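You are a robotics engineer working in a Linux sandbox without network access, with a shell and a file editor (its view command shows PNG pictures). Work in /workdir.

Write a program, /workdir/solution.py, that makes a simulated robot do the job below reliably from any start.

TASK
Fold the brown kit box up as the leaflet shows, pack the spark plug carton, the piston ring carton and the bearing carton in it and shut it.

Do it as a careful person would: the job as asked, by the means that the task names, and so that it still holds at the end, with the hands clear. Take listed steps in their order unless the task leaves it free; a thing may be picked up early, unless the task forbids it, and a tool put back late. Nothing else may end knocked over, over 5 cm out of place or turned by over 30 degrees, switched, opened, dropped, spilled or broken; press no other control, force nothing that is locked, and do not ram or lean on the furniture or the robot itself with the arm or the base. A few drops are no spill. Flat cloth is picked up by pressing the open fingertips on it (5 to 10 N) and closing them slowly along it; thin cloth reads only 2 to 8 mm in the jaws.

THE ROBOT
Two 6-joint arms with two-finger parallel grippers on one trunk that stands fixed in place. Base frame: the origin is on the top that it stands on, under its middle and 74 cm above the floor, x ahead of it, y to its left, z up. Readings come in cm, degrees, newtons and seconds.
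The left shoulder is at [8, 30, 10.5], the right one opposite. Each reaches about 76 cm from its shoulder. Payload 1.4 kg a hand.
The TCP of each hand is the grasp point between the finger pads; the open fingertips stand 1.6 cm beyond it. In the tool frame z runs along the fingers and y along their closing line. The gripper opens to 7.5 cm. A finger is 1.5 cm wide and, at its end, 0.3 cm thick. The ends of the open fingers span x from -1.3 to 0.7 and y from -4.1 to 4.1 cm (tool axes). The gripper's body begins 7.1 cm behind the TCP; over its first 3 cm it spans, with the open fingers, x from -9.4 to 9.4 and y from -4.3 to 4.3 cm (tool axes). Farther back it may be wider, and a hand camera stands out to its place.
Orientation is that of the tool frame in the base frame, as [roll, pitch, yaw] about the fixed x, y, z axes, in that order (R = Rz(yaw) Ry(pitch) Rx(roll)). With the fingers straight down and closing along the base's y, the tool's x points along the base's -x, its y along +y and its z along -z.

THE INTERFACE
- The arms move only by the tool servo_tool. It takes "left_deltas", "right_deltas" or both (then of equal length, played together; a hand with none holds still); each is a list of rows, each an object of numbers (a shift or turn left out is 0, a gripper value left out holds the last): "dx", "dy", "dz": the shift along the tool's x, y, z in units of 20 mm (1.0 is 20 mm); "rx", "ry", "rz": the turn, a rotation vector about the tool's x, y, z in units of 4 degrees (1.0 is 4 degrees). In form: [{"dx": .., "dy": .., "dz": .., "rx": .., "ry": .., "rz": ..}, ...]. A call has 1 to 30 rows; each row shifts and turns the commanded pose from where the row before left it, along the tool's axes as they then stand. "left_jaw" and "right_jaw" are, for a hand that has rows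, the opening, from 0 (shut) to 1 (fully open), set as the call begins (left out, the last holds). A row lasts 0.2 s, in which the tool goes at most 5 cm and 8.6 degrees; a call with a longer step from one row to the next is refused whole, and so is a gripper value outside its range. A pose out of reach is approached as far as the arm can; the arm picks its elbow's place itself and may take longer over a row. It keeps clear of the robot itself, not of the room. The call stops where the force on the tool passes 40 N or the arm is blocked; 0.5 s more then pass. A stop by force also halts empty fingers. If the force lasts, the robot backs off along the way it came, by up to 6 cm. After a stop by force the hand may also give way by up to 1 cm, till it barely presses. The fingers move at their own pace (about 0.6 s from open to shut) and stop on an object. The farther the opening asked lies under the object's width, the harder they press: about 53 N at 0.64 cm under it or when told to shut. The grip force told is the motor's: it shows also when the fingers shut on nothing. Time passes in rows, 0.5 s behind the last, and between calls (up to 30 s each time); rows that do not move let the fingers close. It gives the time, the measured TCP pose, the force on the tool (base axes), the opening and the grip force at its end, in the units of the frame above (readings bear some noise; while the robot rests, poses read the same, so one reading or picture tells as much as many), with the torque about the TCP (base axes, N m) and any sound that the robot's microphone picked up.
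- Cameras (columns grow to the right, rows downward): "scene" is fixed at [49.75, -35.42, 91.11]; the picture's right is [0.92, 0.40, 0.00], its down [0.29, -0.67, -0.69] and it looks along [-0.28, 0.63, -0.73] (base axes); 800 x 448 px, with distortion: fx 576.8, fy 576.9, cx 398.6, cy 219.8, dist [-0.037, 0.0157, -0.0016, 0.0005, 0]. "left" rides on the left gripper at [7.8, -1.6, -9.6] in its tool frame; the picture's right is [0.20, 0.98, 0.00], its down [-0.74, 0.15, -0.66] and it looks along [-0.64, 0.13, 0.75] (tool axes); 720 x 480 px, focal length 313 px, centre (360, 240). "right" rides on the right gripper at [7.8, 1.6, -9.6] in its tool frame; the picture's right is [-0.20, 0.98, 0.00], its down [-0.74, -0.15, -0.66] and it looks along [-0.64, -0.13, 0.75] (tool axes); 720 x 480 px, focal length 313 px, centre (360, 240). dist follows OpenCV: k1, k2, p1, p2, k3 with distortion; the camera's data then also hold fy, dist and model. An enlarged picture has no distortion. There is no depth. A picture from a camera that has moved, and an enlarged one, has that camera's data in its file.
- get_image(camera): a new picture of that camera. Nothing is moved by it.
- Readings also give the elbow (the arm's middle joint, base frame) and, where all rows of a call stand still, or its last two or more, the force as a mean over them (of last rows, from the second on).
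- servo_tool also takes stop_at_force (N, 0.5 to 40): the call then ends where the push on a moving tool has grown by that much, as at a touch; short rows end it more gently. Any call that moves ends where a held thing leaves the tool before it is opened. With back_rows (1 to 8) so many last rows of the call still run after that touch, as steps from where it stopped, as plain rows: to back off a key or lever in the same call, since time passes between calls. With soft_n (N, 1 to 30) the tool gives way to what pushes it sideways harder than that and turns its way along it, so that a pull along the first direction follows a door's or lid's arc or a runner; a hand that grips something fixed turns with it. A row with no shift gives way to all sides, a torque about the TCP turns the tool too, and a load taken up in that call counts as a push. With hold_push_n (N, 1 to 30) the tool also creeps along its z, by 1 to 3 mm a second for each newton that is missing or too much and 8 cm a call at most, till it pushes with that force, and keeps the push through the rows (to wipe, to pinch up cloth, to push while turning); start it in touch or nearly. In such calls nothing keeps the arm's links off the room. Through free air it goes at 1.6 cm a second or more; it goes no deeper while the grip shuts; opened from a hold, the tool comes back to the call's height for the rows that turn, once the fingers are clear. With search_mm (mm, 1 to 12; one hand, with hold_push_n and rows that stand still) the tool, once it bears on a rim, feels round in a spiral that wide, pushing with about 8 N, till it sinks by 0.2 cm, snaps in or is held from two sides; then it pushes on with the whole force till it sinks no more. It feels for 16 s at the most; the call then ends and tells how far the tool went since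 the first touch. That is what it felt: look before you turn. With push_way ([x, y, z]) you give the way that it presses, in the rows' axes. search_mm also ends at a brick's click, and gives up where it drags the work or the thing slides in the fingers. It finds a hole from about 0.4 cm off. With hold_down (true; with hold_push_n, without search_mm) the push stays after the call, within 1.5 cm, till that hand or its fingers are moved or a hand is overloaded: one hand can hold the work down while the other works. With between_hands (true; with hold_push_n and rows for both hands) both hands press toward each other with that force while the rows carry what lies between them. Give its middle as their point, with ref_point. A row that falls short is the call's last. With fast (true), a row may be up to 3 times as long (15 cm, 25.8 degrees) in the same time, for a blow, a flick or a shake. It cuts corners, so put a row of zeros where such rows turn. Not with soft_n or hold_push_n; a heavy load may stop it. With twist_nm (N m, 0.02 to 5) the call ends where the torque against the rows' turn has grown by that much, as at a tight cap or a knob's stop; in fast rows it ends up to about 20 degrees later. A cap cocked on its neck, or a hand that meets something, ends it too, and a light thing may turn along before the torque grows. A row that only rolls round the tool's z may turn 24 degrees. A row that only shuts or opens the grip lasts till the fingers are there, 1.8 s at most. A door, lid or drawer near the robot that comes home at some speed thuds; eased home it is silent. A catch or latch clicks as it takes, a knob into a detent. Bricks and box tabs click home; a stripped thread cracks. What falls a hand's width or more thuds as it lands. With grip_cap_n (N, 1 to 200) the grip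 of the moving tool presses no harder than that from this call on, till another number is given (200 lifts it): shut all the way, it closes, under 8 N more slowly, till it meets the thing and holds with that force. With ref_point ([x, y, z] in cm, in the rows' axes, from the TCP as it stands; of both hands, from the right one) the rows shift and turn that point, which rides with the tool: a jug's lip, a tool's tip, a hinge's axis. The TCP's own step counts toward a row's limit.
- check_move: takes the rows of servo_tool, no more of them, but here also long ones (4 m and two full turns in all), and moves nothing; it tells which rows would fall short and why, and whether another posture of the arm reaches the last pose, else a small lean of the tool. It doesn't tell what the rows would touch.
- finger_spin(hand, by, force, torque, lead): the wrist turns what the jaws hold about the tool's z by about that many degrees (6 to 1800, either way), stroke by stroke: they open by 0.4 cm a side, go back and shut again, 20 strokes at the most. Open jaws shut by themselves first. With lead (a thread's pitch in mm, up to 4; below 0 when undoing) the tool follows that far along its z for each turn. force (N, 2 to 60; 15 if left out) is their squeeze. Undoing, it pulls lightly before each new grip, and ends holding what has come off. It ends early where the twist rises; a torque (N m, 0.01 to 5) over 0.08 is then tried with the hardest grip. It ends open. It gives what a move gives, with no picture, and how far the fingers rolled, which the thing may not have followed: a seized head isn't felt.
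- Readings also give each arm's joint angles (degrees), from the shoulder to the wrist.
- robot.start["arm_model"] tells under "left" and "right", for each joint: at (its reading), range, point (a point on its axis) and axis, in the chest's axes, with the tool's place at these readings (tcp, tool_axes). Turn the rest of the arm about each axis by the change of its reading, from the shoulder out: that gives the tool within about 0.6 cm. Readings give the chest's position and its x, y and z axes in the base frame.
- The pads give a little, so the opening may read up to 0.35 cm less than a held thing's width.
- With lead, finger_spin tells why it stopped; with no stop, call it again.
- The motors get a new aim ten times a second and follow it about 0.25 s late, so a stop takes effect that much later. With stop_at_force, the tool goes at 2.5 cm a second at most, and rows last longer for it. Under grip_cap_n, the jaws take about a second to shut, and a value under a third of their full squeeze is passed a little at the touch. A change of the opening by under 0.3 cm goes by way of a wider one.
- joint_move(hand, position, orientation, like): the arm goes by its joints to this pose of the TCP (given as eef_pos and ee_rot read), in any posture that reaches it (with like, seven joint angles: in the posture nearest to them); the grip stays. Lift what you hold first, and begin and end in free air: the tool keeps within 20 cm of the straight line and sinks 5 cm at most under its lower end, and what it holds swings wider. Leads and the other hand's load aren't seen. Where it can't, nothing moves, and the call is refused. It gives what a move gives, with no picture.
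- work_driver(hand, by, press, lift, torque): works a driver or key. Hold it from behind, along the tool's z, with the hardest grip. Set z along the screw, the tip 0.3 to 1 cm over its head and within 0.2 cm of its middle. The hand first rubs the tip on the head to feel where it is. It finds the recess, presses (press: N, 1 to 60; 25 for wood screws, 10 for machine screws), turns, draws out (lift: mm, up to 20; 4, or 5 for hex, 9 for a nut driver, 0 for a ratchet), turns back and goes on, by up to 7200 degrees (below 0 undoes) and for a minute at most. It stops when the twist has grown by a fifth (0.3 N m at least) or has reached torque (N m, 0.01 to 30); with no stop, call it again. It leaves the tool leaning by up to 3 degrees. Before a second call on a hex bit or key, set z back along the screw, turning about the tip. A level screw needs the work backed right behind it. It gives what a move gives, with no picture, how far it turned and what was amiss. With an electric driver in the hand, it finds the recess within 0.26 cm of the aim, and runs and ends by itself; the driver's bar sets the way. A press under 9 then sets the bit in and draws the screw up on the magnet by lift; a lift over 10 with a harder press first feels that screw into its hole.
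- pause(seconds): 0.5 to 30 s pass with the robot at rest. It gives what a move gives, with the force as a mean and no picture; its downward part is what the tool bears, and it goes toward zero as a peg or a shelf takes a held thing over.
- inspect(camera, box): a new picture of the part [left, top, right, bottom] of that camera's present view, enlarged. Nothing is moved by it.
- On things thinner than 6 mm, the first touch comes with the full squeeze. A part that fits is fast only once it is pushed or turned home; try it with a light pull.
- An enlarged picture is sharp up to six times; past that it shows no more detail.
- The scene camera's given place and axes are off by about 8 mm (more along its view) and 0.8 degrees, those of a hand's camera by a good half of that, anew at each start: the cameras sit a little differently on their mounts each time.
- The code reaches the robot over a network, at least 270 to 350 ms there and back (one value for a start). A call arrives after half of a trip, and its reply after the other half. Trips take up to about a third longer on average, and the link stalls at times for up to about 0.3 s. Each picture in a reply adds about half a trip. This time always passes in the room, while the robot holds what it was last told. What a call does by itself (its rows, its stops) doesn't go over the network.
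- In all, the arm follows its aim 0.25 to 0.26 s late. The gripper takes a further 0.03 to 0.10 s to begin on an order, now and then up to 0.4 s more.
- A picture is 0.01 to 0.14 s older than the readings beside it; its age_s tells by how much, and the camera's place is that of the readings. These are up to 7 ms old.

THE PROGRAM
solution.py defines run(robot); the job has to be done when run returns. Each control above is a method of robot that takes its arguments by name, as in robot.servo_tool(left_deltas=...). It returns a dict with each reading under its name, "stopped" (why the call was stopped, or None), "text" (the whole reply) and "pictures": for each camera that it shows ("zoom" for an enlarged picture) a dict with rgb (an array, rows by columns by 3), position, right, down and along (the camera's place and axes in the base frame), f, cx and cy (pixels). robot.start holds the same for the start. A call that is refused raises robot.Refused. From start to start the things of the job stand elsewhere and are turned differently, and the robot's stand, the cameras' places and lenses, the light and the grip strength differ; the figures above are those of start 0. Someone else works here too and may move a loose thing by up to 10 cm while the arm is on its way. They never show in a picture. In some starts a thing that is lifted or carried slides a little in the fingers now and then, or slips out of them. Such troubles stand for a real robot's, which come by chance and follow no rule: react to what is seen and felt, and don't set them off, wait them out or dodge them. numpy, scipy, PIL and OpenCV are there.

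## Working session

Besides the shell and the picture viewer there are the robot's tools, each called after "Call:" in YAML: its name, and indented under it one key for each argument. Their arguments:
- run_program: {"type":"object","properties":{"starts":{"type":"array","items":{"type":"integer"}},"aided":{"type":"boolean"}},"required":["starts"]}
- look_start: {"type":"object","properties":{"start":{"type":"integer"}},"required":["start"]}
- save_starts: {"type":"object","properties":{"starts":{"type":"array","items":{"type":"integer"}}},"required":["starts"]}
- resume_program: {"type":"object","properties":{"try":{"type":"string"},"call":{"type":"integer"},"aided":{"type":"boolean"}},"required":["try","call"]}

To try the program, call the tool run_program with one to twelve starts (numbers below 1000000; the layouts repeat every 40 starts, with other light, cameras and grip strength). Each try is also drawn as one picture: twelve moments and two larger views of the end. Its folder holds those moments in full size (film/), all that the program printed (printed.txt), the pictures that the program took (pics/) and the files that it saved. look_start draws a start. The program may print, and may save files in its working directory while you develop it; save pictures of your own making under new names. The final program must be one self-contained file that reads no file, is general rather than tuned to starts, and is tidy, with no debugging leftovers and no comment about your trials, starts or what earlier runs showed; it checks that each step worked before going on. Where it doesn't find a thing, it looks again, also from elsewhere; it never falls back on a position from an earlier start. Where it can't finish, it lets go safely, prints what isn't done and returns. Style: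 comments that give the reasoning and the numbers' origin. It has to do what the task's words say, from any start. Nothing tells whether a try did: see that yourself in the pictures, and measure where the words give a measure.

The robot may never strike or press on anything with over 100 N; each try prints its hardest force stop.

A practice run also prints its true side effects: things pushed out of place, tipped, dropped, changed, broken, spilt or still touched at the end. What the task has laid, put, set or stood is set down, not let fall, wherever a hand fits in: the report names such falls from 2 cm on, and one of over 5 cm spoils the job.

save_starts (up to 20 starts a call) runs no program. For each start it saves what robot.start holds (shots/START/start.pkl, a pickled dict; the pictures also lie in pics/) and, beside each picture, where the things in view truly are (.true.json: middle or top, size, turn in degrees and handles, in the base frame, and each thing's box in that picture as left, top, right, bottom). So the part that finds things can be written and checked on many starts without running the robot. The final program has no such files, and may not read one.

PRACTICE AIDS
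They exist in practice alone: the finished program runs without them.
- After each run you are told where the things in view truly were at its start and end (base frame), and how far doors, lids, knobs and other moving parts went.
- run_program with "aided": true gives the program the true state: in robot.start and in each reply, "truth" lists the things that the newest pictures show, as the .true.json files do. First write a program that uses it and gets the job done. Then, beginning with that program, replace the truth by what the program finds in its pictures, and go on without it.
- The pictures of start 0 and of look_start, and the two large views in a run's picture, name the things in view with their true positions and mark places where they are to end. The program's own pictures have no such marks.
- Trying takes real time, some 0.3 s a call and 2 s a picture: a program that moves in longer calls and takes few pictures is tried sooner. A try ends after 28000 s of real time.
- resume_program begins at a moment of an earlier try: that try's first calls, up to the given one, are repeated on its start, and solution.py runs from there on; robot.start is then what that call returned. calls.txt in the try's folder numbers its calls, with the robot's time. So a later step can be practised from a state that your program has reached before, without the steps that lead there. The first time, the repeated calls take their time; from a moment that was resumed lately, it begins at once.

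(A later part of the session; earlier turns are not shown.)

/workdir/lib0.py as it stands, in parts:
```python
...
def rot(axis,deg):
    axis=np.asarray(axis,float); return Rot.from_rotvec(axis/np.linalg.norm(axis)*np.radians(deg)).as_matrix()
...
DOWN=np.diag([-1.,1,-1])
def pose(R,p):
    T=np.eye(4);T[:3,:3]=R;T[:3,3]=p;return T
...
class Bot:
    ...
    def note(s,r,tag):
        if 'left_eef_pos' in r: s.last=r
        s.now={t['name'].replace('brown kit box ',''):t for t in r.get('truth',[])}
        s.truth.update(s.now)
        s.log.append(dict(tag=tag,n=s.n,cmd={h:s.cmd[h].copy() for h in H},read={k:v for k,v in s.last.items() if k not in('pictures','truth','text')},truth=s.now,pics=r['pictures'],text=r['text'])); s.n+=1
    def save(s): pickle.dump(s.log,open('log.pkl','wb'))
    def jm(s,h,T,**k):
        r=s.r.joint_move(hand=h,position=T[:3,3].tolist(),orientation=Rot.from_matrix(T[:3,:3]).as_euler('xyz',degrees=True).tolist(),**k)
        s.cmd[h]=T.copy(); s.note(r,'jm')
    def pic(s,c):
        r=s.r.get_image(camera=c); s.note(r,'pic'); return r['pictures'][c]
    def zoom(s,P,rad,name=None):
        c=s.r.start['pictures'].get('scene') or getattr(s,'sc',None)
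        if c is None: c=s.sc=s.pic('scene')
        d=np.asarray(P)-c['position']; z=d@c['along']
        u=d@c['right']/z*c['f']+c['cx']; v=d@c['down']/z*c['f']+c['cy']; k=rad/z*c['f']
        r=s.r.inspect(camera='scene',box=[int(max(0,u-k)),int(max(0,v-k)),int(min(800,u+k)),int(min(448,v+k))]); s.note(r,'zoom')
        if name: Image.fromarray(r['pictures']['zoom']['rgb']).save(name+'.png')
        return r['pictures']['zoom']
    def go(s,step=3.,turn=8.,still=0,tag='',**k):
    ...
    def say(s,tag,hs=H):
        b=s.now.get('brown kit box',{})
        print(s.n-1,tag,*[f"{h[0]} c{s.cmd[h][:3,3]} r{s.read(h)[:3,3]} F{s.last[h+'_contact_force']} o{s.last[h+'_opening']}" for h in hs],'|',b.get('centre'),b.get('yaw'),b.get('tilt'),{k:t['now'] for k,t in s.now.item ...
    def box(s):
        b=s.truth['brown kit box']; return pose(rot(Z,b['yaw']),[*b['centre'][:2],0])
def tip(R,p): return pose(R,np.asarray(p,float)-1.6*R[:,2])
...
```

```bash
cd /workdir && cat > mont.py <<'E'
import sys,cv2,numpy as np,glob
# mont.py cols scale files...   (files relative to newest run if not found)
cols=int(sys.argv[1]);sc=float(sys.argv[2]);fs=[]
last=sorted(glob.glob('/workdir/runs/*'))[-1]
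for f in sys.argv[3:]: fs+=sorted(glob.glob(f)) or sorted(glob.glob(last+'/'+f))
ims=[cv2.resize(cv2.imread(f),None,fx=sc,fy=sc,interpolation=cv2.INTER_AREA) for f in fs]
h=max(i.shape[0] for i in ims);w=max(i.shape[1] for i in ims)
o=np.zeros((h*((len(ims)+cols-1)//cols),w*cols,3),'u1')
for k,i in enumerate(ims):
    cv2.putText(i,fs[k].split('/')[-1][:-4],(3,14),0,.5,(0,255,255),1)
    o[k//cols*h:k//cols*h+i.shape[0],k%cols*w:k%cols*w+i.shape[1]]=i
cv2.imwrite('/workdir/v/a.png',o)
E
python3 mont.py 2 .9 'f0*.png'
```

```text
(no output)
```

View /workdir/v/a.png

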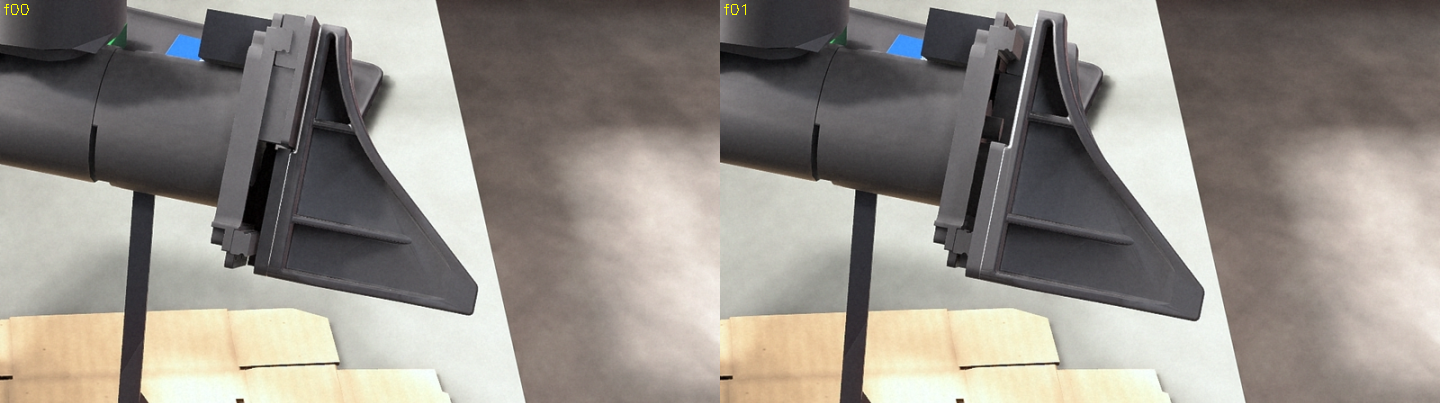

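```bash
cd /workdir && cat > e2.py <<'E'
def exp(b):
    B=b.box(); R=B[:3,:3]
    W=lambda *p:(B@[*p,1])[:3]
    # start 17: box x points to -X world. left side is far from the robot
    Rl=rot(Z,-163+90)@rot(Y,-25)@DOWN     # heading -73
    Rr=rot(Z,107)@rot(Y,-15)@DOWN
    b.go(left_jaw=0,right_jaw=0)
    b.jm('left',tip(Rl,W(0,-2,6)))
    b.jm('right',tip(Rr,W(-16.5,1,6)))
    b.pic('left');b.pic('right');b.pic('scene')
    for z in (1.5,.8,.4,0,-.4,-.8,-1.2):
        b.go(left=tip(Rl,W(0,-2,z)),right=tip(Rr,W(-16.5,1,max(z,0))),still=2,tag='down')
    for x in (-15.5,-15,-14.5,-14,-13.5):
        b.go(right=tip(Rr,W(x,1,0)),still=2,tag='in')
    b.pic('right');b.zoom(W(-12,0,2),12,'a0')
    for x,z in ((-13.5,.5),(-13.5,1),(-13.3,1.5),(-13,2),(-12,2.5),(-11,3),(-10,3),(-9.5,3),(-13,3),(-8,3),(-13,3),(-6,3),(-13,3)):
        b.go(right=tip(Rr,W(x,1,z)),still=2,step=1,tag='fold')
    b.pic('right');b.zoom(W(-12,0,2),12,'a1')
    b.note(b.r.pause(seconds=20),'p');b.say('pause')
E
cat lib0.py e2.py > solution.py
cat > pr <<'E'
#!/bin/bash
cat $(ls -d /workdir/runs/* | tail -${1:-1} | head -1)/printed.txt
E
chmod +x pr
```

```text
(no output)
```

Call:
run_program:
  starts: [17]
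  aided: true

```text
start 17: the program ran to its end; ended at 71 s after 36 calls; force stops 0; side effects: kit box is still touched; picture: runs/006_start17/film.png
truly, at the start (base frame, cm): brown kit box middle [21.4, -2.4, 0.2], turned -163.0 degrees; spark plug carton middle [35.0, 26.3, 1.5], turned -134.0 degrees; brown kit box inside top [21.5, -2.6, 0.3], turned -163.0 degrees; piston ring carton middle [29.4, 31.7, 1.3], turned -134.0 degrees; bearing carton middle [23.3, 37.6, 1.4], turned -134.0 degrees; spares tray middle [29.1, 32.0, 0.5], turned -134.0 degrees; brown kit box lid flap middle [29.2, -28.5, 0.2], turned to 0.0 degrees (shut 90.0, open 0.0); brown kit box left lid wing middle [37.1, -17.5, 0.2], turned to 0.0 degrees (shut 90.0, open 0.0); brown kit box lid middle [26.8, -20.3, 0.2], turned to 0.0 degrees (shut 90.0, open 0.0); brown kit box left front ear middle [30.0, 10.1, 0.2], turned to -0.0 degrees (shut 90.0, open 0.0); brown kit box left back ear middle [35.4, -8.1, 0.2], turned to 0.0 degrees (shut 90.0, open 0.0); brown kit box back wall middle [24.2, -11.6, 0.2], turned to -0.0 degrees (shut 90.0, open 0.0); brown kit box right lid wing middle [16.6, -23.6, 0.2], turned to 0.0 degrees (shut 90.0, open 0.0); brown kit box inner wall middle [17.0, 12.4, 0.2], turned to 0.0 degrees (shut 90.0, open 0.0); brown kit box left side middle [32.7, 1.0, 0.2], turned to -0.0 degrees (shut 90.0, open 0.0); brown kit box wall top middle [17.8, 9.6, 0.2], turned to -0.0 degrees (shut 90.0, open 0.0)
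truly, at the end (base frame, cm): brown kit box middle [21.5, -2.6, 0.2], turned -163.0 degrees; spark plug carton middle [35.0, 26.3, 1.5], turned -134.0 degrees; brown kit box inside top [21.5, -2.7, 0.3], turned -163.0 degrees; piston ring carton middle [29.4, 31.7, 1.3], turned -134.0 degrees; bearing carton middle [23.3, 37.6, 1.4], turned -134.0 degrees; brown kit box left side middle [32.8, 0.8, 0.2], turned to 0.1 degrees (shut 90.0, open 0.0); brown kit box front wall middle [18.8, 6.6, 0.2], turned to 0.0 degrees (shut 90.0, open 0.0); brown kit box left back ear middle [35.5, -8.3, 0.2], turned to 0.0 degrees (shut 90.0, open 0.0); brown kit box wall top middle [17.9, 9.5, 0.2], turned to -0.0 degrees (shut 90.0, open 0.0); brown kit box left front ear middle [30.1, 9.9, 0.2], turned to 0.0 degrees (shut 90.0, open 0.0); brown kit box back wall middle [24.2, -11.7, 0.2], turned to 0.0 degrees (shut 90.0, open 0.0); brown kit box inner wall middle [17.1, 12.3, 0.2], turned to -0.0 degrees (shut 90.0, open 0.0); brown kit box right side middle [10.2, -5.9, 0.2], turned to 0.0 degrees (shut 90.0, open 0.0); brown kit box right front ear middle [7.5, 3.2, 0.2], turned to 0.0 degrees (shut 90.0, open 0.0); brown kit box right back ear middle [12.9, -15.0, 0.2], turned to 0.0 degrees (shut 90.0, open 0.0); brown kit box left lid wing middle [37.1, -17.7, 0.2], turned to 0.0 degrees (shut 90.0, open 0.0)
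truly, parts that move: brown kit box lid flap turns from 90 (shut) to 0 (open) degrees: 0 at the start, 0 to 0 on the way, 0 at the end; brown kit box left lid wing turns from 90 (shut) to 0 (open) degrees: 0 at the start, 0 to 0 on the way, 0 at the end; brown kit box lid turns from 90 (shut) to 0 (open) degrees: 0 at the start, 0 to 0 on the way, 0 at the end; brown kit box left front ear turns from 90 (shut) to 0 (open) degrees: -0 at the start, -0 to -0 on the way, 0 at the end; brown kit box left back ear turns from 90 (shut) to 0 (open) degrees: 0 at the start, 0 to 0 on the way, 0 at the end; brown kit box back wall turns from 90 (shut) to 0 (open) degrees: -0 at the start, -0 to -0 on the way, 0 at the end; brown kit box right lid wing turns from 90 (shut) to 0 (open) degrees: 0 at the start, 0 to 0 on the way, 0 at the end; brown kit box inner wall turns from 90 (shut) to 0 (open) degrees: 0 at the start, 0 to 0 on the way, -0 at the end
3, -0.1, 0.5] o0.0 | [21.4, -2.4, 0.2] -163.0 0 {}
13 down l c[20.62  0.16  0.25] r[20.69  0.09  2.43] F[-2.6, 5.3, 16.6] o0.0 r c[37.59  1.07  1.55] r[37.59  1.27  2.07] F[0.3, 0.1, 0.4] o0.0 | [21.4, -2.4, 0.2] -163.0 0 {}
14 in r c[36.64  0.78  1.55] r[37.32  1.28  1.87] F[2.1, 2.1, 1.4] o0.0 | [21.4, -2.4, 0.2] -163.0 0 {}
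15 in r c[36.16  0.63  1.55] r[37.22  1.26  1.86] F[2.8, 1.6, 1.7] o0.0 | [21.4, -2.4, 0.2] -163.0 0 {}
16 in r c[35.68  0.49  1.55] r[36.88  1.18  1.86] F[3.6, 1.7, 1.3] o0.0 | [21.4, -2.4, 0.2] -163.0 0 {}
17 in r c[35.2   0.34  1.55] r[36.49  0.99  1.84] F[2.8, 1.6, 1.5] o0.0 | [21.4, -2.4, 0.2] -163.0 0 {}
18 in r c[34.72  0.19  1.55] r[36.07  0.87  1.83] F[3.5, 1.2, 1.0] o0.0 | [21.4, -2.4, 0.2] -163.0 0 {}
21 fold r c[34.72  0.19  2.05] r[35.71  0.62  1.87] F[2.0, 0.7, 0.5] o0.0 | [21.4, -2.4, 0.2] -163.0 0 {}
22 fold r c[34.72  0.19  2.55] r[35.68  0.56  1.99] F[1.3, 0.2, -1.0] o0.0 | [21.4, -2.4, 0.2] -163.0 0 {'left side': 1.3}
23 fold r c[34.53  0.14  3.05] r[35.62  0.5   2.29] F[2.1, -0.1, -1.6] o0.0 | [21.4, -2.5, 0.2] -163.0 0 {'left side': 4.4}
24 fold r c[34.25  0.05  3.55] r[34.53 -0.22  2.75] F[-0.8, -1.5, -0.7] o0.0 | [21.4, -2.5, 0.2] -163.0 0 {}
25 fold r c[33.29 -0.24  4.05] r[33.66 -0.28  3.7 ] F[1.5, 1.0, 0.4] o0.0 | [21.4, -2.5, 0.2] -163.0 0 {}
26 fold r c[32.33 -0.54  4.55] r[32.7  -0.58  4.21] F[1.6, 1.9, 0.8] o0.0 | [21.4, -2.5, 0.2] -163.0 0 {}
27 fold r c[31.38 -0.83  4.55] r[31.52 -0.95  4.18] F[2.7, 1.2, 0.1] o0.0 | [21.4, -2.5, 0.2] -163.0 0 {}
28 fold r c[30.9  -0.97  4.55] r[31.04 -1.11  4.27] F[2.1, 1.2, -0.1] o0.0 | [21.4, -2.5, 0.2] -163.0 0 {}
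29 fold r c[34.25  0.05  4.55] r[34.12  0.    4.68] F[-2.1, -1.4, -1.0] o0.0 | [21.4, -2.5, 0.2] -163.0 0 {}
30 fold r c[29.46 -1.41  4.55] r[29.53 -1.52  4.21] F[1.6, 2.1, 0.2] o0.0 | [21.4, -2.5, 0.2] -163.0 0 {}
31 fold r c[34.25  0.05  4.55] r[34.18 -0.02  4.7 ] F[-0.9, -1.5, -0.2] o0.0 | [21.5, -2.5, 0.2] -163.0 0 {}
  ! 32 ['right hand out of reach, approached as far as the arm can: row 6 (row 6: the arm would meet the other arm; short by 0.4 cm and 0.0 degrees)']
32 fold r c[27.55 -2.    4.55] r[29.21 -1.55  4.27] F[3.1, 1.8, 0.0] o0.0 | [21.5, -2.5, 0.2] -163.0 0 {}
33 fold r c[34.25  0.05  4.55] r[35.52  0.41  4.65] F[-2.2, -2.0, -0.9] o0.0 | [21.5, -2.5, 0.2] -163.0 0 {}
36 pause l c[20.62  0.16  0.25] r[20.74 -0.09  2.44] F[-2.2, 3.8, 15.1] o0.0 r c[34.25  0.05  4.55] r[35.62  0.43  4.68] F[-0.7, -1.2, -0.2] o0.0 | [21.5, -2.6, 0.2] -163.0 0 {}
```

```bash
cd /workdir && ./pr; python3 mont.py 2 .8 'a*.png' 'pics/0[1-9]*right.png'
```

```text
7 down l c[20.62  0.16  2.95] r[20.71  0.08  3.43] F[1.0, -0.6, 0.4] o0.0 r c[37.59  1.07  3.05] r[37.59  1.29  3.66] F[-0.1, 0.2, 1.2] o0.0 | [21.4, -2.4, 0.2] -163.0 0 {}
8 down l c[20.62  0.16  2.25] r[20.67  0.1   2.66] F[0.0, 0.1, 1.2] o0.0 r c[37.59  1.07  2.35] r[37.6   1.29  2.95] F[0.5, -0.3, 1.7] o0.0 | [21.4, -2.4, 0.2] -163.0 0 {}
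9 down l c[20.62  0.16  1.85] r[20.66  0.06  2.55] F[0.0, -0.2, 4.8] o0.0 r c[37.59  1.07  1.95] r[37.52  1.22  2.43] F[-0.6, -0.9, 0.3] o0.0 | [21.4, -2.4, 0.2] -163.0 0 {}
10 down l c[20.62  0.16  1.45] r[20.65  0.05  2.52] F[0.2, 1.1, 9.1] o0.0 r c[37.59  1.07  1.55] r[37.59  1.29  2.1 ] F[0.7, 1.2, 1.7] o0.0 | [21.4, -2.4, 0.2] -163.0 0 {}
11 down l c[20.62  0.16  1.05] r[20.72  0.09  2.48] F[-1.4, 1.1, 10.6] o0.0 r c[37.59  1.07  1.55] r[37.59  1.28  2.09] F[-0.2, 0.9, 1.0] o0.0 | [21.4, -2.4, 0.2] -163.0 0 {}
12 down l c[20.62  0.16  0.65] r[20.7   0.08  2.46] F[-1.8, 2.4, 14.9] o0.0 r c[37.59  1.07  1.55] r[37.59  1.28  2.08] F[0.3, -0.1, 0.5] o0.0 | [21.4, -2.4, 0.2] -163.0 0 {}
13 down l c[20.62  0.16  0.25] r[20.69  0.09  2.43] F[-2.6, 5.3, 16.6] o0.0 r c[37.59  1.07  1.55] r[37.59  1.27  2.07] F[0.3, 0.1, 0.4] o0.0 | [21.4, -2.4, 0.2] -163.0 0 {}
14 in r c[36.64  0.78  1.55] r[37.32  1.28  1.87] F[2.1, 2.1, 1.4] o0.0 | [21.4, -2.4, 0.2] -163.0 0 {}
15 in r c[36.16  0.63  1.55] r[37.22  1.26  1.86] F[2.8, 1.6, 1.7] o0.0 | [21.4, -2.4, 0.2] -163.0 0 {}
16 in r c[35.68  0.49  1.55] r[36.88  1.18  1.86] F[3.6, 1.7, 1.3] o0.0 | [21.4, -2.4, 0.2] -163.0 0 {}
17 in r c[35.2   0.34  1.55] r[36.49  0.99  1.84] F[2.8, 1.6, 1.5] o0.0 | [21.4, -2.4, 0.2] -163.0 0 {}
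18 in r c[34.72  0.19  1.55] r[36.07  0.87  1.83] F[3.5, 1.2, 1.0] o0.0 | [21.4, -2.4, 0.2] -163.0 0 {}
21 fold r c[34.72  0.19  2.05] r[35.71  0.62  1.87] F[2.0, 0.7, 0.5] o0.0 | [21.4, -2.4, 0.2] -163.0 0 {}
22 fold r c[34.72  0.19  2.55] r[35.68  0.56  1.99] F[1.3, 0.2, -1.0] o0.0 | [21.4, -2.4, 0.2] -163.0 0 {'left side': 1.3}
23 fold r c[34.53  0.14  3.05] r[35.62  0.5   2.29] F[2.1, -0.1, -1.6] o0.0 | [21.4, -2.5, 0.2] -163.0 0 {'left side': 4.4}
24 fold r c[34.25  0.05  3.55] r[34.53 -0.22  2.75] F[-0.8, -1.5, -0.7] o0.0 | [21.4, -2.5, 0.2] -163.0 0 {}
25 fold r c[33.29 -0.24  4.05] r[33.66 -0.28  3.7 ] F[1.5, 1.0, 0.4] o0.0 | [21.4, -2.5, 0.2] -163.0 0 {}
26 fold r c[32.33 -0.54  4.55] r[32.7  -0.58  4.21] F[1.6, 1.9, 0.8] o0.0 | [21.4, -2.5, 0.2] -163.0 0 {}
27 fold r c[31.38 -0.83  4.55] r[31.52 -0.95  4.18] F[2.7, 1.2, 0.1] o0.0 | [21.4, -2.5, 0.2] -163.0 0 {}
28 fold r c[30.9  -0.97  4.55] r[31.04 -1.11  4.27] F[2.1, 1.2, -0.1] o0.0 | [21.4, -2.5, 0.2] -163.0 0 {}
29 fold r c[34.25  0.05  4.55] r[34.12  0.    4.68] F[-2.1, -1.4, -1.0] o0.0 | [21.4, -2.5, 0.2] -163.0 0 {}
30 fold r c[29.46 -1.41  4.55] r[29.53 -1.52  4.21] F[1.6, 2.1, 0.2] o0.0 | [21.4, -2.5, 0.2] -163.0 0 {}
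31 fold r c[34.25  0.05  4.55] r[34.18 -0.02  4.7 ] F[-0.9, -1.5, -0.2] o0.0 | [21.5, -2.5, 0.2] -163.0 0 {}
  ! 32 ['right hand out of reach, approached as far as the arm can: row 6 (row 6: the arm would meet the other arm; short by 0.4 cm and 0.0 degrees)']
32 fold r c[27.55 -2.    4.55] r[29.21 -1.55  4.27] F[3.1, 1.8, 0.0] o0.0 | [21.5, -2.5, 0.2] -163.0 0 {}
33 fold r c[34.25  0.05  4.55] r[35.52  0.41  4.65] F[-2.2, -2.0, -0.9] o0.0 | [21.5, -2.5, 0.2] -163.0 0 {}
36 pause l c[20.62  0.16  0.25] r[20.74 -0.09  2.44] F[-2.2, 3.8, 15.1] o0.0 r c[34.25  0.05  4.55] r[35.62  0.43  4.68] F[-0.7, -1.2, -0.2] o0.0 | [21.5, -2.6, 0.2] -163.0 0 {}
```

View /workdir/v/a.png

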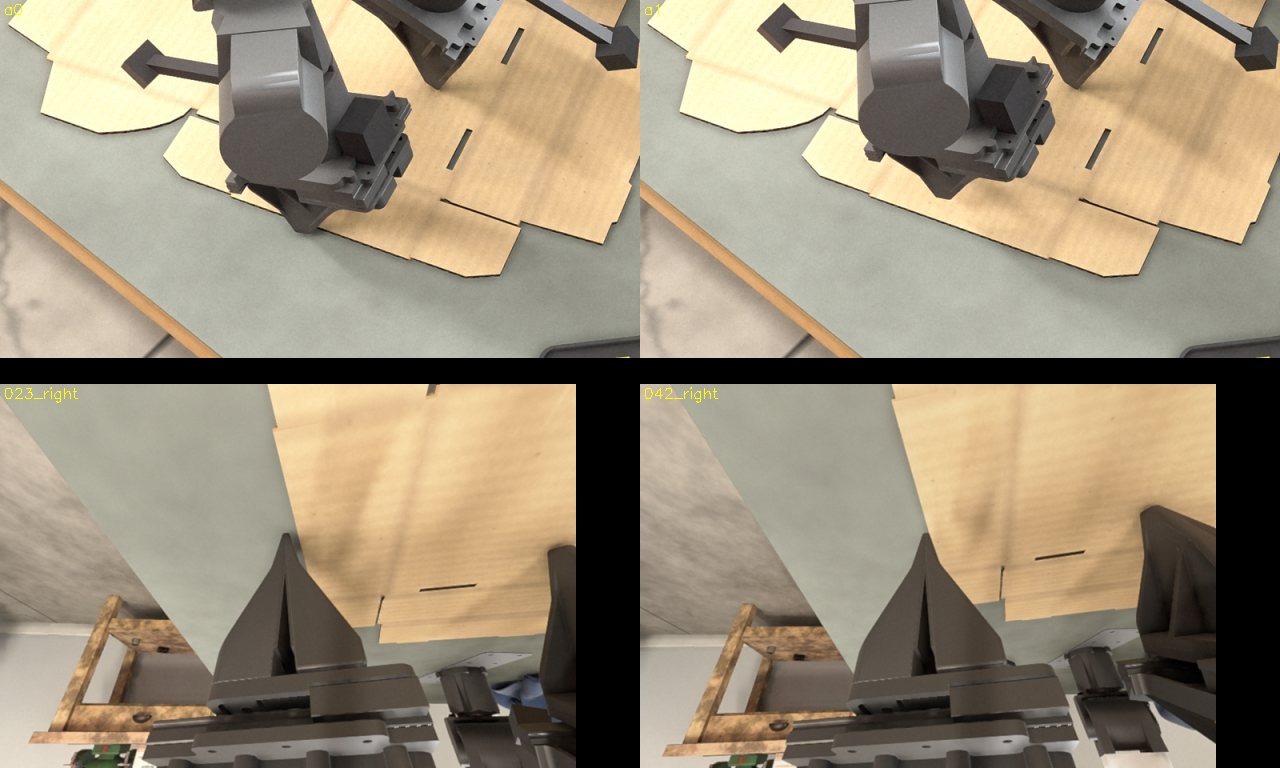

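```bash
cd /workdir && cat > kin.py <<'E'
import numpy as np
def ik(T,side):
    """side +1 left, -1 right. returns q (deg, left-arm convention) and slack in reach"""
    R=T[:3,:3];W=T[:3,3]-16.6*R[:,2]-4.4*R[:,0]-np.array([6,30*side,10.5])
    az=np.arctan2(W[1],W[0]);e=np.array([np.cos(az),np.sin(az),0]);n=np.array([-e[1],e[0],0])
    z=R[:,2];pitch=np.arctan2(z@e,-z[2]);lat=np.arcsin(np.clip(z@n,-1,1))
    d=np.sin(pitch)*e-np.cos(pitch)*np.array([0,0,1.]);a5=np.cross(d,n)
    roll=np.arctan2(np.cross(-a5,R[:,0])@z,-a5@R[:,0])
    r=np.hypot(W[0],W[1])-2-7.4*np.sin(pitch);h=W[2]+7.4*np.cos(pitch);D=np.hypot(r,h)
    l1,l2=26.4,25.23
    bend=np.arccos(np.clip((D*D-l1*l1-l2*l2)/(2*l1*l2),-1,1))
    q2=np.arctan2(r,h)-np.arctan2(l2*np.sin(bend),l1+l2*np.cos(bend))
    q2,bend,pitch,az,lat,roll=np.degrees([q2,bend,pitch,az,lat,roll])
    q3=bend+13.76
    return np.array([-az*side,q2,q3,180-pitch-q2-q3,90+side*lat,-side*roll]),l1+l2-D
E
python3 - <<'E'
import pickle
from lib0 import *
from kin import *
L=pickle.load(open('runs/006_start17/log.pkl','rb'))+pickle.load(open('runs/005_start4/log.pkl','rb'))
for i in (0,5,25,39):
  r=L[i]['read']
  for h,sd in (('left',1),('right',-1)):
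    T=pose(Rot.from_euler('xyz',r[h+'_ee_rot'],degrees=True).as_matrix(),r[h+'_eef_pos'])
    print(ik(T,sd)[0],r[h+'_joint angles'],ik(L[i]['cmd'][h],sd)[0])
E
sed -i 's/^H=(/_f=open("out.txt","w") if __name__!="lib0" else None\ndef print(*a):\n    import builtins;builtins.print(*a,file=_f,flush=True)\nH=(/' lib0.py
sed -i 's/printed.txt/out.txt/' pr
cat > e2.py <<'E'
def exp(b):
    B=b.box(); R=B[:3,:3]
    W=lambda *p:(B@[*p,1])[:3]
    Rl=rot(Z,-163+90)@rot(Y,-25)@DOWN     # heading -73
    Rr=rot(R[:,1],-25)@rot(Z,107)@DOWN
    b.go(left_jaw=0,right_jaw=0)
    b.jm('left',tip(Rl,W(3,-2,6)))
    b.jm('right',tip(Rr,W(-16.5,1,6)))
    b.pic('left');b.pic('right');b.pic('scene')
    for z in (1.5,.8,.4,0,-.4,-.8):
        b.go(left=tip(Rl,W(3,-2,z)),right=tip(Rr,W(-16.5,1,max(z,-.1))),still=2,tag='down')
    for x in (-15,-14,-13,-12.5):
        b.go(right=tip(Rr,W(x,1,-.1)),still=2,tag='in')
    b.pic('right');b.zoom(W(-12,0,2),12,'a0')
    for x,z in ((-12.5,.5),(-12.5,1),(-12.5,1.5),(-12.3,2),(-12,2.5),(-11,3),(-10,3),(-9.5,3),(-13,3),(-8,3),(-13,3),(-6,3),(-13,3)):
        b.go(right=tip(Rr,W(x,1,z)),still=2,step=1,tag='fold')
    b.pic('right');b.zoom(W(-12,0,2),12,'a1')
    b.note(b.r.pause(seconds=20),'p');b.say('pause')
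E
cat lib0.py e2.py > solution.py
```

```text
[ 0.43 25.32 75.91 79.67 89.69  0.53] [0.4, 25.3, 0.0, 75.9, 79.7, 89.7, 0.5] [ 0.43 25.32 75.91 79.67 89.69  0.53]
[ 0.45 26.14 73.72 81.84 89.68  0.55] [0.4, 26.2, 0.0, 73.6, 82.0, 89.6, 0.6] [ 0.45 26.14 73.72 81.84 89.68  0.55]
[ 62.88   1.95 115.55  38.22  85.9   -8.58] [62.9, 1.9, 0.0, 115.5, 38.3, 85.8, -8.6] [ 62.99   1.31 115.77  38.25  85.79  -9.08]
[ 44.67  37.06  64.99  70.42  76.87 -61.31] [44.7, 37.1, 0.0, 64.9, 70.5, 76.9, -61.3] [ 44.47  37.75  64.45  70.76  76.72 -61.71]
[ 62.96   4.29 125.13  24.47  85.93  -8.65] [63.0, 4.3, 0.0, 125.1, 24.5, 85.9, -8.7] [ 62.99   7.43 126.82  21.09  85.79  -9.08]
[ 47.26  29.64  86.09  56.93  77.69 -58.85] [47.2, 29.6, 0.0, 86.1, 56.9, 77.7, -58.9] [ 47.42  28.63  86.83  56.81  77.1  -58.71]
[ 0.43 25.22 76.19 79.49 89.69  0.53] [0.5, 25.2, 0.0, 76.1, 79.5, 89.7, 0.6] [ 0.38 25.19 76.23 79.47 89.69  0.48]
[-31.   -44.84 150.07 -14.82  73.34 -40.11] [-31.1, -45.0, 0.0, 150.1, -14.8, 73.2, -40.1] [-30.98 -45.25 150.65 -15.4   73.25 -40.14]
```

Call:
run_program:
  starts: [17]
  aided: true

```text
start 17: the program crashed; ended at 4 s after 3 calls; force stops 0; side effects: none; picture: runs/007_start17/film.png
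truly, at the start (base frame, cm): brown kit box middle [21.4, -2.4, 0.2], turned -163.0 degrees; spark plug carton middle [35.0, 26.3, 1.5], turned -134.0 degrees; brown kit box inside top [21.5, -2.6, 0.3], turned -163.0 degrees; piston ring carton middle [29.4, 31.7, 1.3], turned -134.0 degrees; bearing carton middle [23.3, 37.6, 1.4], turned -134.0 degrees; spares tray middle [29.1, 32.0, 0.5], turned -134.0 degrees; brown kit box lid flap middle [29.2, -28.5, 0.2], turned to 0.0 degrees (shut 90.0, open 0.0); brown kit box left lid wing middle [37.1, -17.5, 0.2], turned to 0.0 degrees (shut 90.0, open 0.0); brown kit box lid middle [26.8, -20.3, 0.2], turned to 0.0 degrees (shut 90.0, open 0.0); brown kit box left front ear middle [30.0, 10.1, 0.2], turned to -0.0 degrees (shut 90.0, open 0.0); brown kit box left back ear middle [35.4, -8.1, 0.2], turned to 0.0 degrees (shut 90.0, open 0.0); brown kit box back wall middle [24.2, -11.6, 0.2], turned to -0.0 degrees (shut 90.0, open 0.0); brown kit box right lid wing middle [16.6, -23.6, 0.2], turned to 0.0 degrees (shut 90.0, open 0.0); brown kit box inner wall middle [17.0, 12.4, 0.2], turned to 0.0 degrees (shut 90.0, open 0.0); brown kit box left side middle [32.7, 1.0, 0.2], turned to -0.0 degrees (shut 90.0, open 0.0); brown kit box wall top middle [17.8, 9.6, 0.2], turned to -0.0 degrees (shut 90.0, open 0.0)
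truly, at the end (base frame, cm): brown kit box middle [21.4, -2.4, 0.2], turned -163.0 degrees; spark plug carton middle [35.0, 26.3, 1.5], turned -134.0 degrees; brown kit box inside top [21.5, -2.6, 0.3], turned -163.0 degrees; piston ring carton middle [29.4, 31.7, 1.3], turned -134.0 degrees; bearing carton middle [23.3, 37.6, 1.4], turned -134.0 degrees; brown kit box front wall middle [18.7, 6.8, 0.2], turned to -0.0 degrees (shut 90.0, open 0.0); brown kit box right side middle [10.1, -5.8, 0.2], turned to -0.0 degrees (shut 90.0, open 0.0); brown kit box wall top middle [17.8, 9.6, 0.2], turned to -0.0 degrees (shut 90.0, open 0.0); brown kit box right front ear middle [7.4, 3.3, 0.2], turned to -0.0 degrees (shut 90.0, open 0.0); brown kit box back wall middle [24.2, -11.6, 0.2], turned to -0.0 degrees (shut 90.0, open 0.0); brown kit box inner wall middle [17.0, 12.4, 0.2], turned to 0.0 degrees (shut 90.0, open 0.0); brown kit box left side middle [32.7, 1.0, 0.2], turned to -0.0 degrees (shut 90.0, open 0.0); brown kit box lid flap middle [29.2, -28.5, 0.2], turned to 0.0 degrees (shut 90.0, open 0.0); brown kit box right back ear middle [12.8, -14.9, 0.2], turned to 0.0 degrees (shut 90.0, open 0.0); brown kit box left front ear middle [30.0, 10.1, 0.2], turned to -0.0 degrees (shut 90.0, open 0.0); brown kit box left lid wing middle [37.1, -17.5, 0.2], turned to 0.0 degrees (shut 90.0, open 0.0)
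truly, parts that move: brown kit box lid flap turns from 90 (shut) to 0 (open) degrees: 0 at the start, 0 to 0 on the way, 0 at the end; brown kit box left lid wing turns from 90 (shut) to 0 (open) degrees: 0 at the start, 0 to 0 on the way, 0 at the end; brown kit box lid turns from 90 (shut) to 0 (open) degrees: 0 at the start, 0 to 0 on the way, 0 at the end; brown kit box left front ear turns from 90 (shut) to 0 (open) degrees: -0 at the start, -0 to -0 on the way, -0 at the end; brown kit box left back ear turns from 90 (shut) to 0 (open) degrees: 0 at the start, 0 to 0 on the way, 0 at the end; brown kit box back wall turns from 90 (shut) to 0 (open) degrees: -0 at the start, -0 to -0 on the way, -0 at the end; brown kit box right lid wing turns from 90 (shut) to 0 (open) degrees: 0 at the start, 0 to 0 on the way, 0 at the end; brown kit box inner wall turns from 90 (shut) to 0 (open) degrees: 0 at the start, 0 to 0 on the way, 0 at the end
Traceback (most recent call last):
  File "solution.py", line 81, in run
    try: exp(b)
         ~~~^^^
  File "solution.py", line 90, in exp
    b.jm('right',tip(Rr,W(-16.5,1,6)))
    ~~~~^^^^^^^^^^^^^^^^^^^^^^^^^^^^^^
  File "solution.py", line 31, in jm
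    r=s.r.joint_move(hand=h,position=T[:3,3].tolist(),orientation=Rot.from_matrix(T[:3,:3]).as_euler('xyz',degrees=True).tolist(),**k)
Refused: it found no way there; nothing moved
```

```bash
cd /workdir && ./pr | tail -n +5; python3 mont.py 2 .6 'a*.png' 'pics/0[1-9]*right.png'
```

```text
Traceback (most recent call last):
  File "/workdir/mont.py", line 7, in <module>
    h=max(i.shape[0] for i in ims);w=max(i.shape[1] for i in ims)
ValueError: max() iterable argument is empty
```

View /workdir/v/a.png

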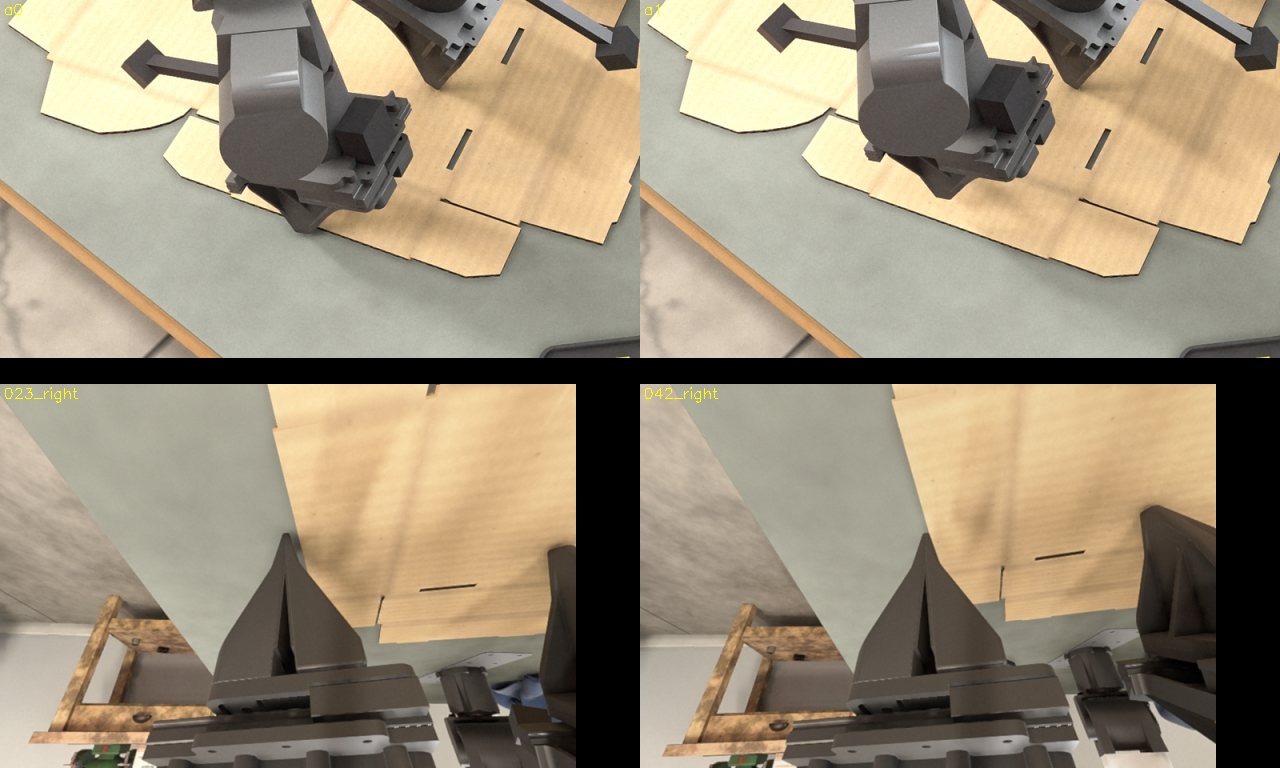

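```bash
cd /workdir && cat > dry.py <<'E'
import sys,pickle,json,runpy,os,numpy as np
from scipy.spatial.transform import Rotation as Rot
from kin import ik
class Mock:
    class Refused(Exception):pass
    def __init__(s,n):
        s.start=pickle.load(open(f'/workdir/shots/{n}/start.pkl','rb'));s.start['truth']=json.load(open(f'/workdir/shots/{n}/pics/000_scene.true.json'))['things']
        s.T={};s.n=0
        for h in('left','right'):s.set(h,s.start[h+'_eef_pos'],s.start[h+'_ee_rot'])
    def set(s,h,p,o):
        T=np.eye(4);T[:3,:3]=Rot.from_euler('xyz',o,degrees=True).as_matrix();T[:3,3]=p;s.T[h]=T;s.chk(h)
    def chk(s,h):
        q,sl=ik(s.T[h],1 if h=='left' else -1)
        if sl<.5 or abs(q[3])>85 or abs(q[5])>115 or q[2]>165: print('call',s.n,h,'BAD',q.round(),round(sl,1),s.T[h][:3,3].round(1));return True
    def rep(s):
        s.n+=1;r=dict(s.start);r['pictures']=dict(r['pictures'],zoom=r['pictures']['scene'])
        for h,T in s.T.items(): r[h+'_eef_pos']=T[:3,3].tolist();r[h+'_ee_rot']=Rot.from_matrix(T[:3,:3]).as_euler('xyz',degrees=True).tolist()
        return r
    def joint_move(s,hand,position,orientation,**k): s.set(hand,position,orientation);return s.rep()
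    def servo_tool(s,**k):
        for h in s.T:
            bad=False
            for r in k.get(h+'_deltas',[]):
                D=np.eye(4);D[:3,3]=[2*r.get(a,0) for a in('dx','dy','dz')];D[:3,:3]=Rot.from_rotvec([4*r.get(a,0) for a in('rx','ry','rz')],degrees=True).as_matrix()
                s.T[h]=s.T[h]@D;bad=bad or s.chk(h)
        return s.rep()
    def __getattr__(s,a): return lambda **k:s.rep()
m=Mock(int(sys.argv[1]));os.makedirs('/tmp/dry',exist_ok=True);os.chdir('/tmp/dry')
runpy.run_path('/workdir/solution.py')['run'](m);print('dry ok',m.n)
E
cat > e2.py <<'E'
def exp(b):
    B=b.box(); R=B[:3,:3]
    W=lambda *p:(B@[*p,1])[:3]
    Rl=rot(Z,-73)@rot(Y,-25)@DOWN
    Rr=rot(R[:,1],-28)@rot(Z,2)@DOWN
    b.go(left_jaw=0,right_jaw=0)
    b.jm('left',tip(Rl,W(3,0,6)))
    b.jm('right',tip(Rr,W(-16.5,1,6)))
    b.pic('left');b.pic('right');b.pic('scene')
    for z in (.4,0,-.8):
        b.go(left=tip(Rl,W(3,0,z)),right=tip(Rr,W(-16.5,1,max(z,-.1))),still=2,tag='down')
    for x in (-15,-14,-13,-12.5):
        b.go(right=tip(Rr,W(x,1,-.1)),still=2,tag='in')
    b.pic('right');b.zoom(W(-12,0,2),12,'a0')
    for x,z in ((-12.5,.5),(-12.5,1),(-12.5,1.5),(-12.3,2),(-12,2.5),(-11,3),(-10,3),(-9.5,3),(-13,3),(-8,3),(-13,3),(-6,3),(-13,3)):
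        b.go(right=tip(Rr,W(x,1,z)),still=2,step=1,tag='fold')
    b.pic('right');b.zoom(W(-12,0,2),12,'a1')
    b.note(b.r.pause(seconds=20),'p');b.say('pause')
E
cat lib0.py e2.py > solution.py; python3 dry.py 13
```

```text
dry ok 31
```

Call:
run_program:
  starts: [13]
  aided: true

```text
start 13: the program ran to its end; ended at 65 s after 31 calls; force stops 0; side effects: none; picture: runs/008_start13/film.png
truly, at the start (base frame, cm): brown kit box middle [21.8, -7.0, 0.2], turned 92.0 degrees; spark plug carton middle [30.6, 37.3, 1.5], turned 4.0 degrees; brown kit box inside top [21.7, -7.0, 0.3], turned 92.0 degrees; piston ring carton middle [31.1, 29.6, 1.3], turned 4.0 degrees; bearing carton middle [31.7, 21.2, 1.4], turned 4.0 degrees; spares tray middle [31.2, 29.2, 0.5], turned 4.0 degrees; brown kit box left front ear middle [31.7, -18.5, 0.2], turned to -0.0 degrees (shut 90.0, open 0.0); brown kit box left side middle [22.2, -18.8, 0.2], turned to -0.0 degrees (shut 90.0, open 0.0); brown kit box inner wall middle [37.3, -6.5, 0.2], turned to -0.0 degrees (shut 90.0, open 0.0); brown kit box wall top middle [34.4, -6.6, 0.2], turned to -0.0 degrees (shut 90.0, open 0.0); brown kit box front wall middle [31.4, -6.7, 0.2], turned to -0.0 degrees (shut 90.0, open 0.0); brown kit box left back ear middle [12.7, -19.1, 0.2], turned to 0.0 degrees (shut 90.0, open 0.0); brown kit box back wall middle [12.3, -7.3, 0.2], turned to -0.0 degrees (shut 90.0, open 0.0); brown kit box left lid wing middle [3.2, -18.3, 0.2], turned to 0.0 degrees (shut 90.0, open 0.0); brown kit box lid middle [3.2, -7.6, 0.2], turned to -0.0 degrees (shut 90.0, open 0.0)
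truly, at the end (base frame, cm): brown kit box middle [21.8, -7.0, 0.2], turned 92.0 degrees; spark plug carton middle [30.6, 37.3, 1.5], turned 4.0 degrees; brown kit box inside top [21.7, -7.0, 0.3], turned 92.0 degrees; piston ring carton middle [31.1, 29.6, 1.3], turned 4.0 degrees; bearing carton middle [31.7, 21.2, 1.4], turned 4.0 degrees; brown kit box right side middle [21.5, 4.8, 0.2], turned to -0.0 degrees (shut 90.0, open 0.0); brown kit box left side middle [22.2, -18.8, 0.2], turned to -0.0 degrees (shut 90.0, open 0.0); brown kit box front wall middle [31.4, -6.7, 0.2], turned to -0.0 degrees (shut 90.0, open 0.0); brown kit box back wall middle [12.3, -7.3, 0.2], turned to -0.0 degrees (shut 90.0, open 0.0); brown kit box right front ear middle [31.0, 5.1, 0.2], turned to -0.0 degrees (shut 90.0, open 0.0); brown kit box left back ear middle [12.7, -19.1, 0.2], turned to 0.0 degrees (shut 90.0, open 0.0); brown kit box right back ear middle [12.0, 4.5, 0.2], turned to 0.0 degrees (shut 90.0, open 0.0); brown kit box wall top middle [34.4, -6.6, 0.2], turned to -0.0 degrees (shut 90.0, open 0.0); brown kit box left front ear middle [31.7, -18.5, 0.2], turned to -0.0 degrees (shut 90.0, open 0.0); brown kit box inner wall middle [37.3, -6.5, 0.2], turned to -0.0 degrees (shut 90.0, open 0.0); brown kit box lid middle [3.2, -7.6, 0.2], turned to -0.0 degrees (shut 90.0, open 0.0)
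truly, parts that move: brown kit box left front ear turns from 90 (shut) to 0 (open) degrees: -0 at the start, -0 to -0 on the way, -0 at the end; brown kit box left side turns from 90 (shut) to 0 (open) degrees: -0 at the start, -0 to -0 on the way, -0 at the end; brown kit box inner wall turns from 90 (shut) to 0 (open) degrees: -0 at the start, -0 to -0 on the way, -0 at the end; brown kit box wall top turns from 90 (shut) to 0 (open) degrees: -0 at the start, -0 to -0 on the way, -0 at the end; brown kit box front wall turns from 90 (shut) to 0 (open) degrees: -0 at the start, -0 to -0 on the way, -0 at the end; brown kit box left back ear turns from 90 (shut) to 0 (open) degrees: 0 at the start, 0 to 0 on the way, 0 at the end; brown kit box back wall turns from 90 (shut) to 0 (open) degrees: -0 at the start, -0 to -0 on the way, -0 at the end; brown kit box left lid wing turns from 90 (shut) to 0 (open) degrees: 0 at the start, 0 to 0 on the way, 0 at the end
```

```bash
cd /workdir && ./pr ; python3 mont.py 2 .6 'a*.png' 'pics/0[1-9]*right.png'
```

```text
  ! 7 ["right hand out of reach, approached as far as the arm can: row 1 (row 1: the arm would meet the robot's body; short by 0.7 cm and 0.0 degrees)"]
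7 down l c[21.5  -3.36  1.85] r[21.78 -3.64  5.15] F[-0.2, -0.4, 0.7] o0.0 r c[ 21.4  -24.28   1.81] r[ 21.52 -24.41   5.56] F[0.2, 0.0, 1.0] o0.0 | [21.8, -7.0, 0.2] 92.0 0 {}
  ! 8 ["right hand out of reach, approached as far as the arm can: row 1 (row 1: the arm would meet the robot's body; short by 0.3 cm and 0.0 degrees)"]
8 down l c[21.5  -3.36  1.45] r[21.72 -3.6   4.72] F[-0.3, -1.1, 0.7] o0.0 r c[ 21.4  -24.28   1.41] r[ 21.45 -24.39   5.48] F[0.7, 0.8, 1.1] o0.0 | [21.8, -7.0, 0.2] 92.0 0 {}
9 down l c[21.5  -3.36  0.65] r[21.73 -3.54  3.93] F[0.4, 0.0, 0.3] o0.0 r c[ 21.4  -24.28   1.31] r[ 21.48 -24.41   5.44] F[-0.3, 1.5, 1.2] o0.0 | [21.8, -7.0, 0.2] 92.0 0 {}
10 in r c[ 21.35 -22.78   1.31] r[ 21.32 -22.95   5.16] F[-0.1, -0.5, 0.4] o0.0 | [21.8, -7.0, 0.2] 92.0 0 {}
11 in r c[ 21.32 -21.78   1.31] r[ 21.34 -21.9    5.23] F[2.4, -0.6, -0.7] o0.0 | [21.8, -7.0, 0.2] 92.0 0 {}
12 in r c[ 21.28 -20.78   1.31] r[ 21.21 -20.96   5.25] F[1.4, -0.3, 0.4] o0.0 | [21.8, -7.0, 0.2] 92.0 0 {}
13 in r c[ 21.26 -20.28   1.31] r[ 21.28 -20.38   5.24] F[0.7, -0.5, 0.7] o0.0 | [21.8, -7.0, 0.2] 92.0 0 {}
16 fold r c[ 21.26 -20.28   1.91] r[ 21.1  -20.37   5.45] F[0.3, 0.4, -1.1] o0.0 | [21.8, -7.0, 0.2] 92.0 0 {}
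17 fold r c[ 21.26 -20.28   2.41] r[ 21.15 -20.39   5.96] F[0.4, 0.0, -0.9] o0.0 | [21.8, -7.0, 0.2] 92.0 0 {}
18 fold r c[ 21.26 -20.28   2.91] r[ 21.14 -20.43   6.45] F[0.0, 0.6, -1.8] o0.0 | [21.8, -7.0, 0.2] 92.0 0 {}
19 fold r c[ 21.26 -20.08   3.41] r[ 21.19 -20.3    6.96] F[-0.1, -0.9, -0.9] o0.0 | [21.8, -7.0, 0.2] 92.0 0 {}
20 fold r c[ 21.25 -19.78   3.91] r[ 21.14 -20.06   7.44] F[0.9, 0.1, -1.4] o0.0 | [21.8, -7.0, 0.2] 92.0 0 {}
21 fold r c[ 21.21 -18.78   4.41] r[ 20.94 -18.93   7.97] F[0.6, -1.0, -1.2] o0.0 | [21.8, -7.0, 0.2] 92.0 0 {}
22 fold r c[ 21.18 -17.78   4.41] r[ 20.82 -18.03   8.14] F[0.2, -1.4, -1.5] o0.0 | [21.8, -7.0, 0.2] 92.0 0 {}
23 fold r c[ 21.16 -17.28   4.41] r[ 20.85 -17.42   8.14] F[-0.1, -0.1, 0.9] o0.0 | [21.8, -7.0, 0.2] 92.0 0 {}
24 fold r c[ 21.28 -20.78   4.41] r[ 21.09 -20.98   8.18] F[-1.5, 0.7, -1.0] o0.0 | [21.8, -7.0, 0.2] 92.0 0 {}
25 fold r c[ 21.11 -15.78   4.41] r[ 20.95 -15.8    8.39] F[-0.8, -0.8, 0.8] o0.0 | [21.8, -7.0, 0.2] 92.0 0 {}
26 fold r c[ 21.28 -20.78   4.41] r[ 21.01 -21.08   8.2 ] F[-0.4, 0.7, -0.4] o0.0 | [21.8, -7.0, 0.2] 92.0 0 {}
27 fold r c[ 21.04 -13.78   4.41] r[ 20.72 -14.     8.42] F[-0.9, -1.2, -0.5] o0.0 | [21.8, -7.0, 0.2] 92.0 0 {}
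28 fold r c[ 21.28 -20.78   4.41] r[ 21.14 -20.86   8.18] F[-1.4, 1.1, -0.6] o0.0 | [21.8, -7.0, 0.2] 92.0 0 {}
31 pause l c[21.5  -3.36  0.65] r[21.66 -3.45  3.62] F[-0.2, 0.1, 1.3] o0.0 r c[ 21.28 -20.78   4.41] r[ 21.22 -20.87   8.24] F[-1.2, 0.5, 0.1] o0.0 | [21.8, -7.0, 0.2] 92.0 0 {}
```

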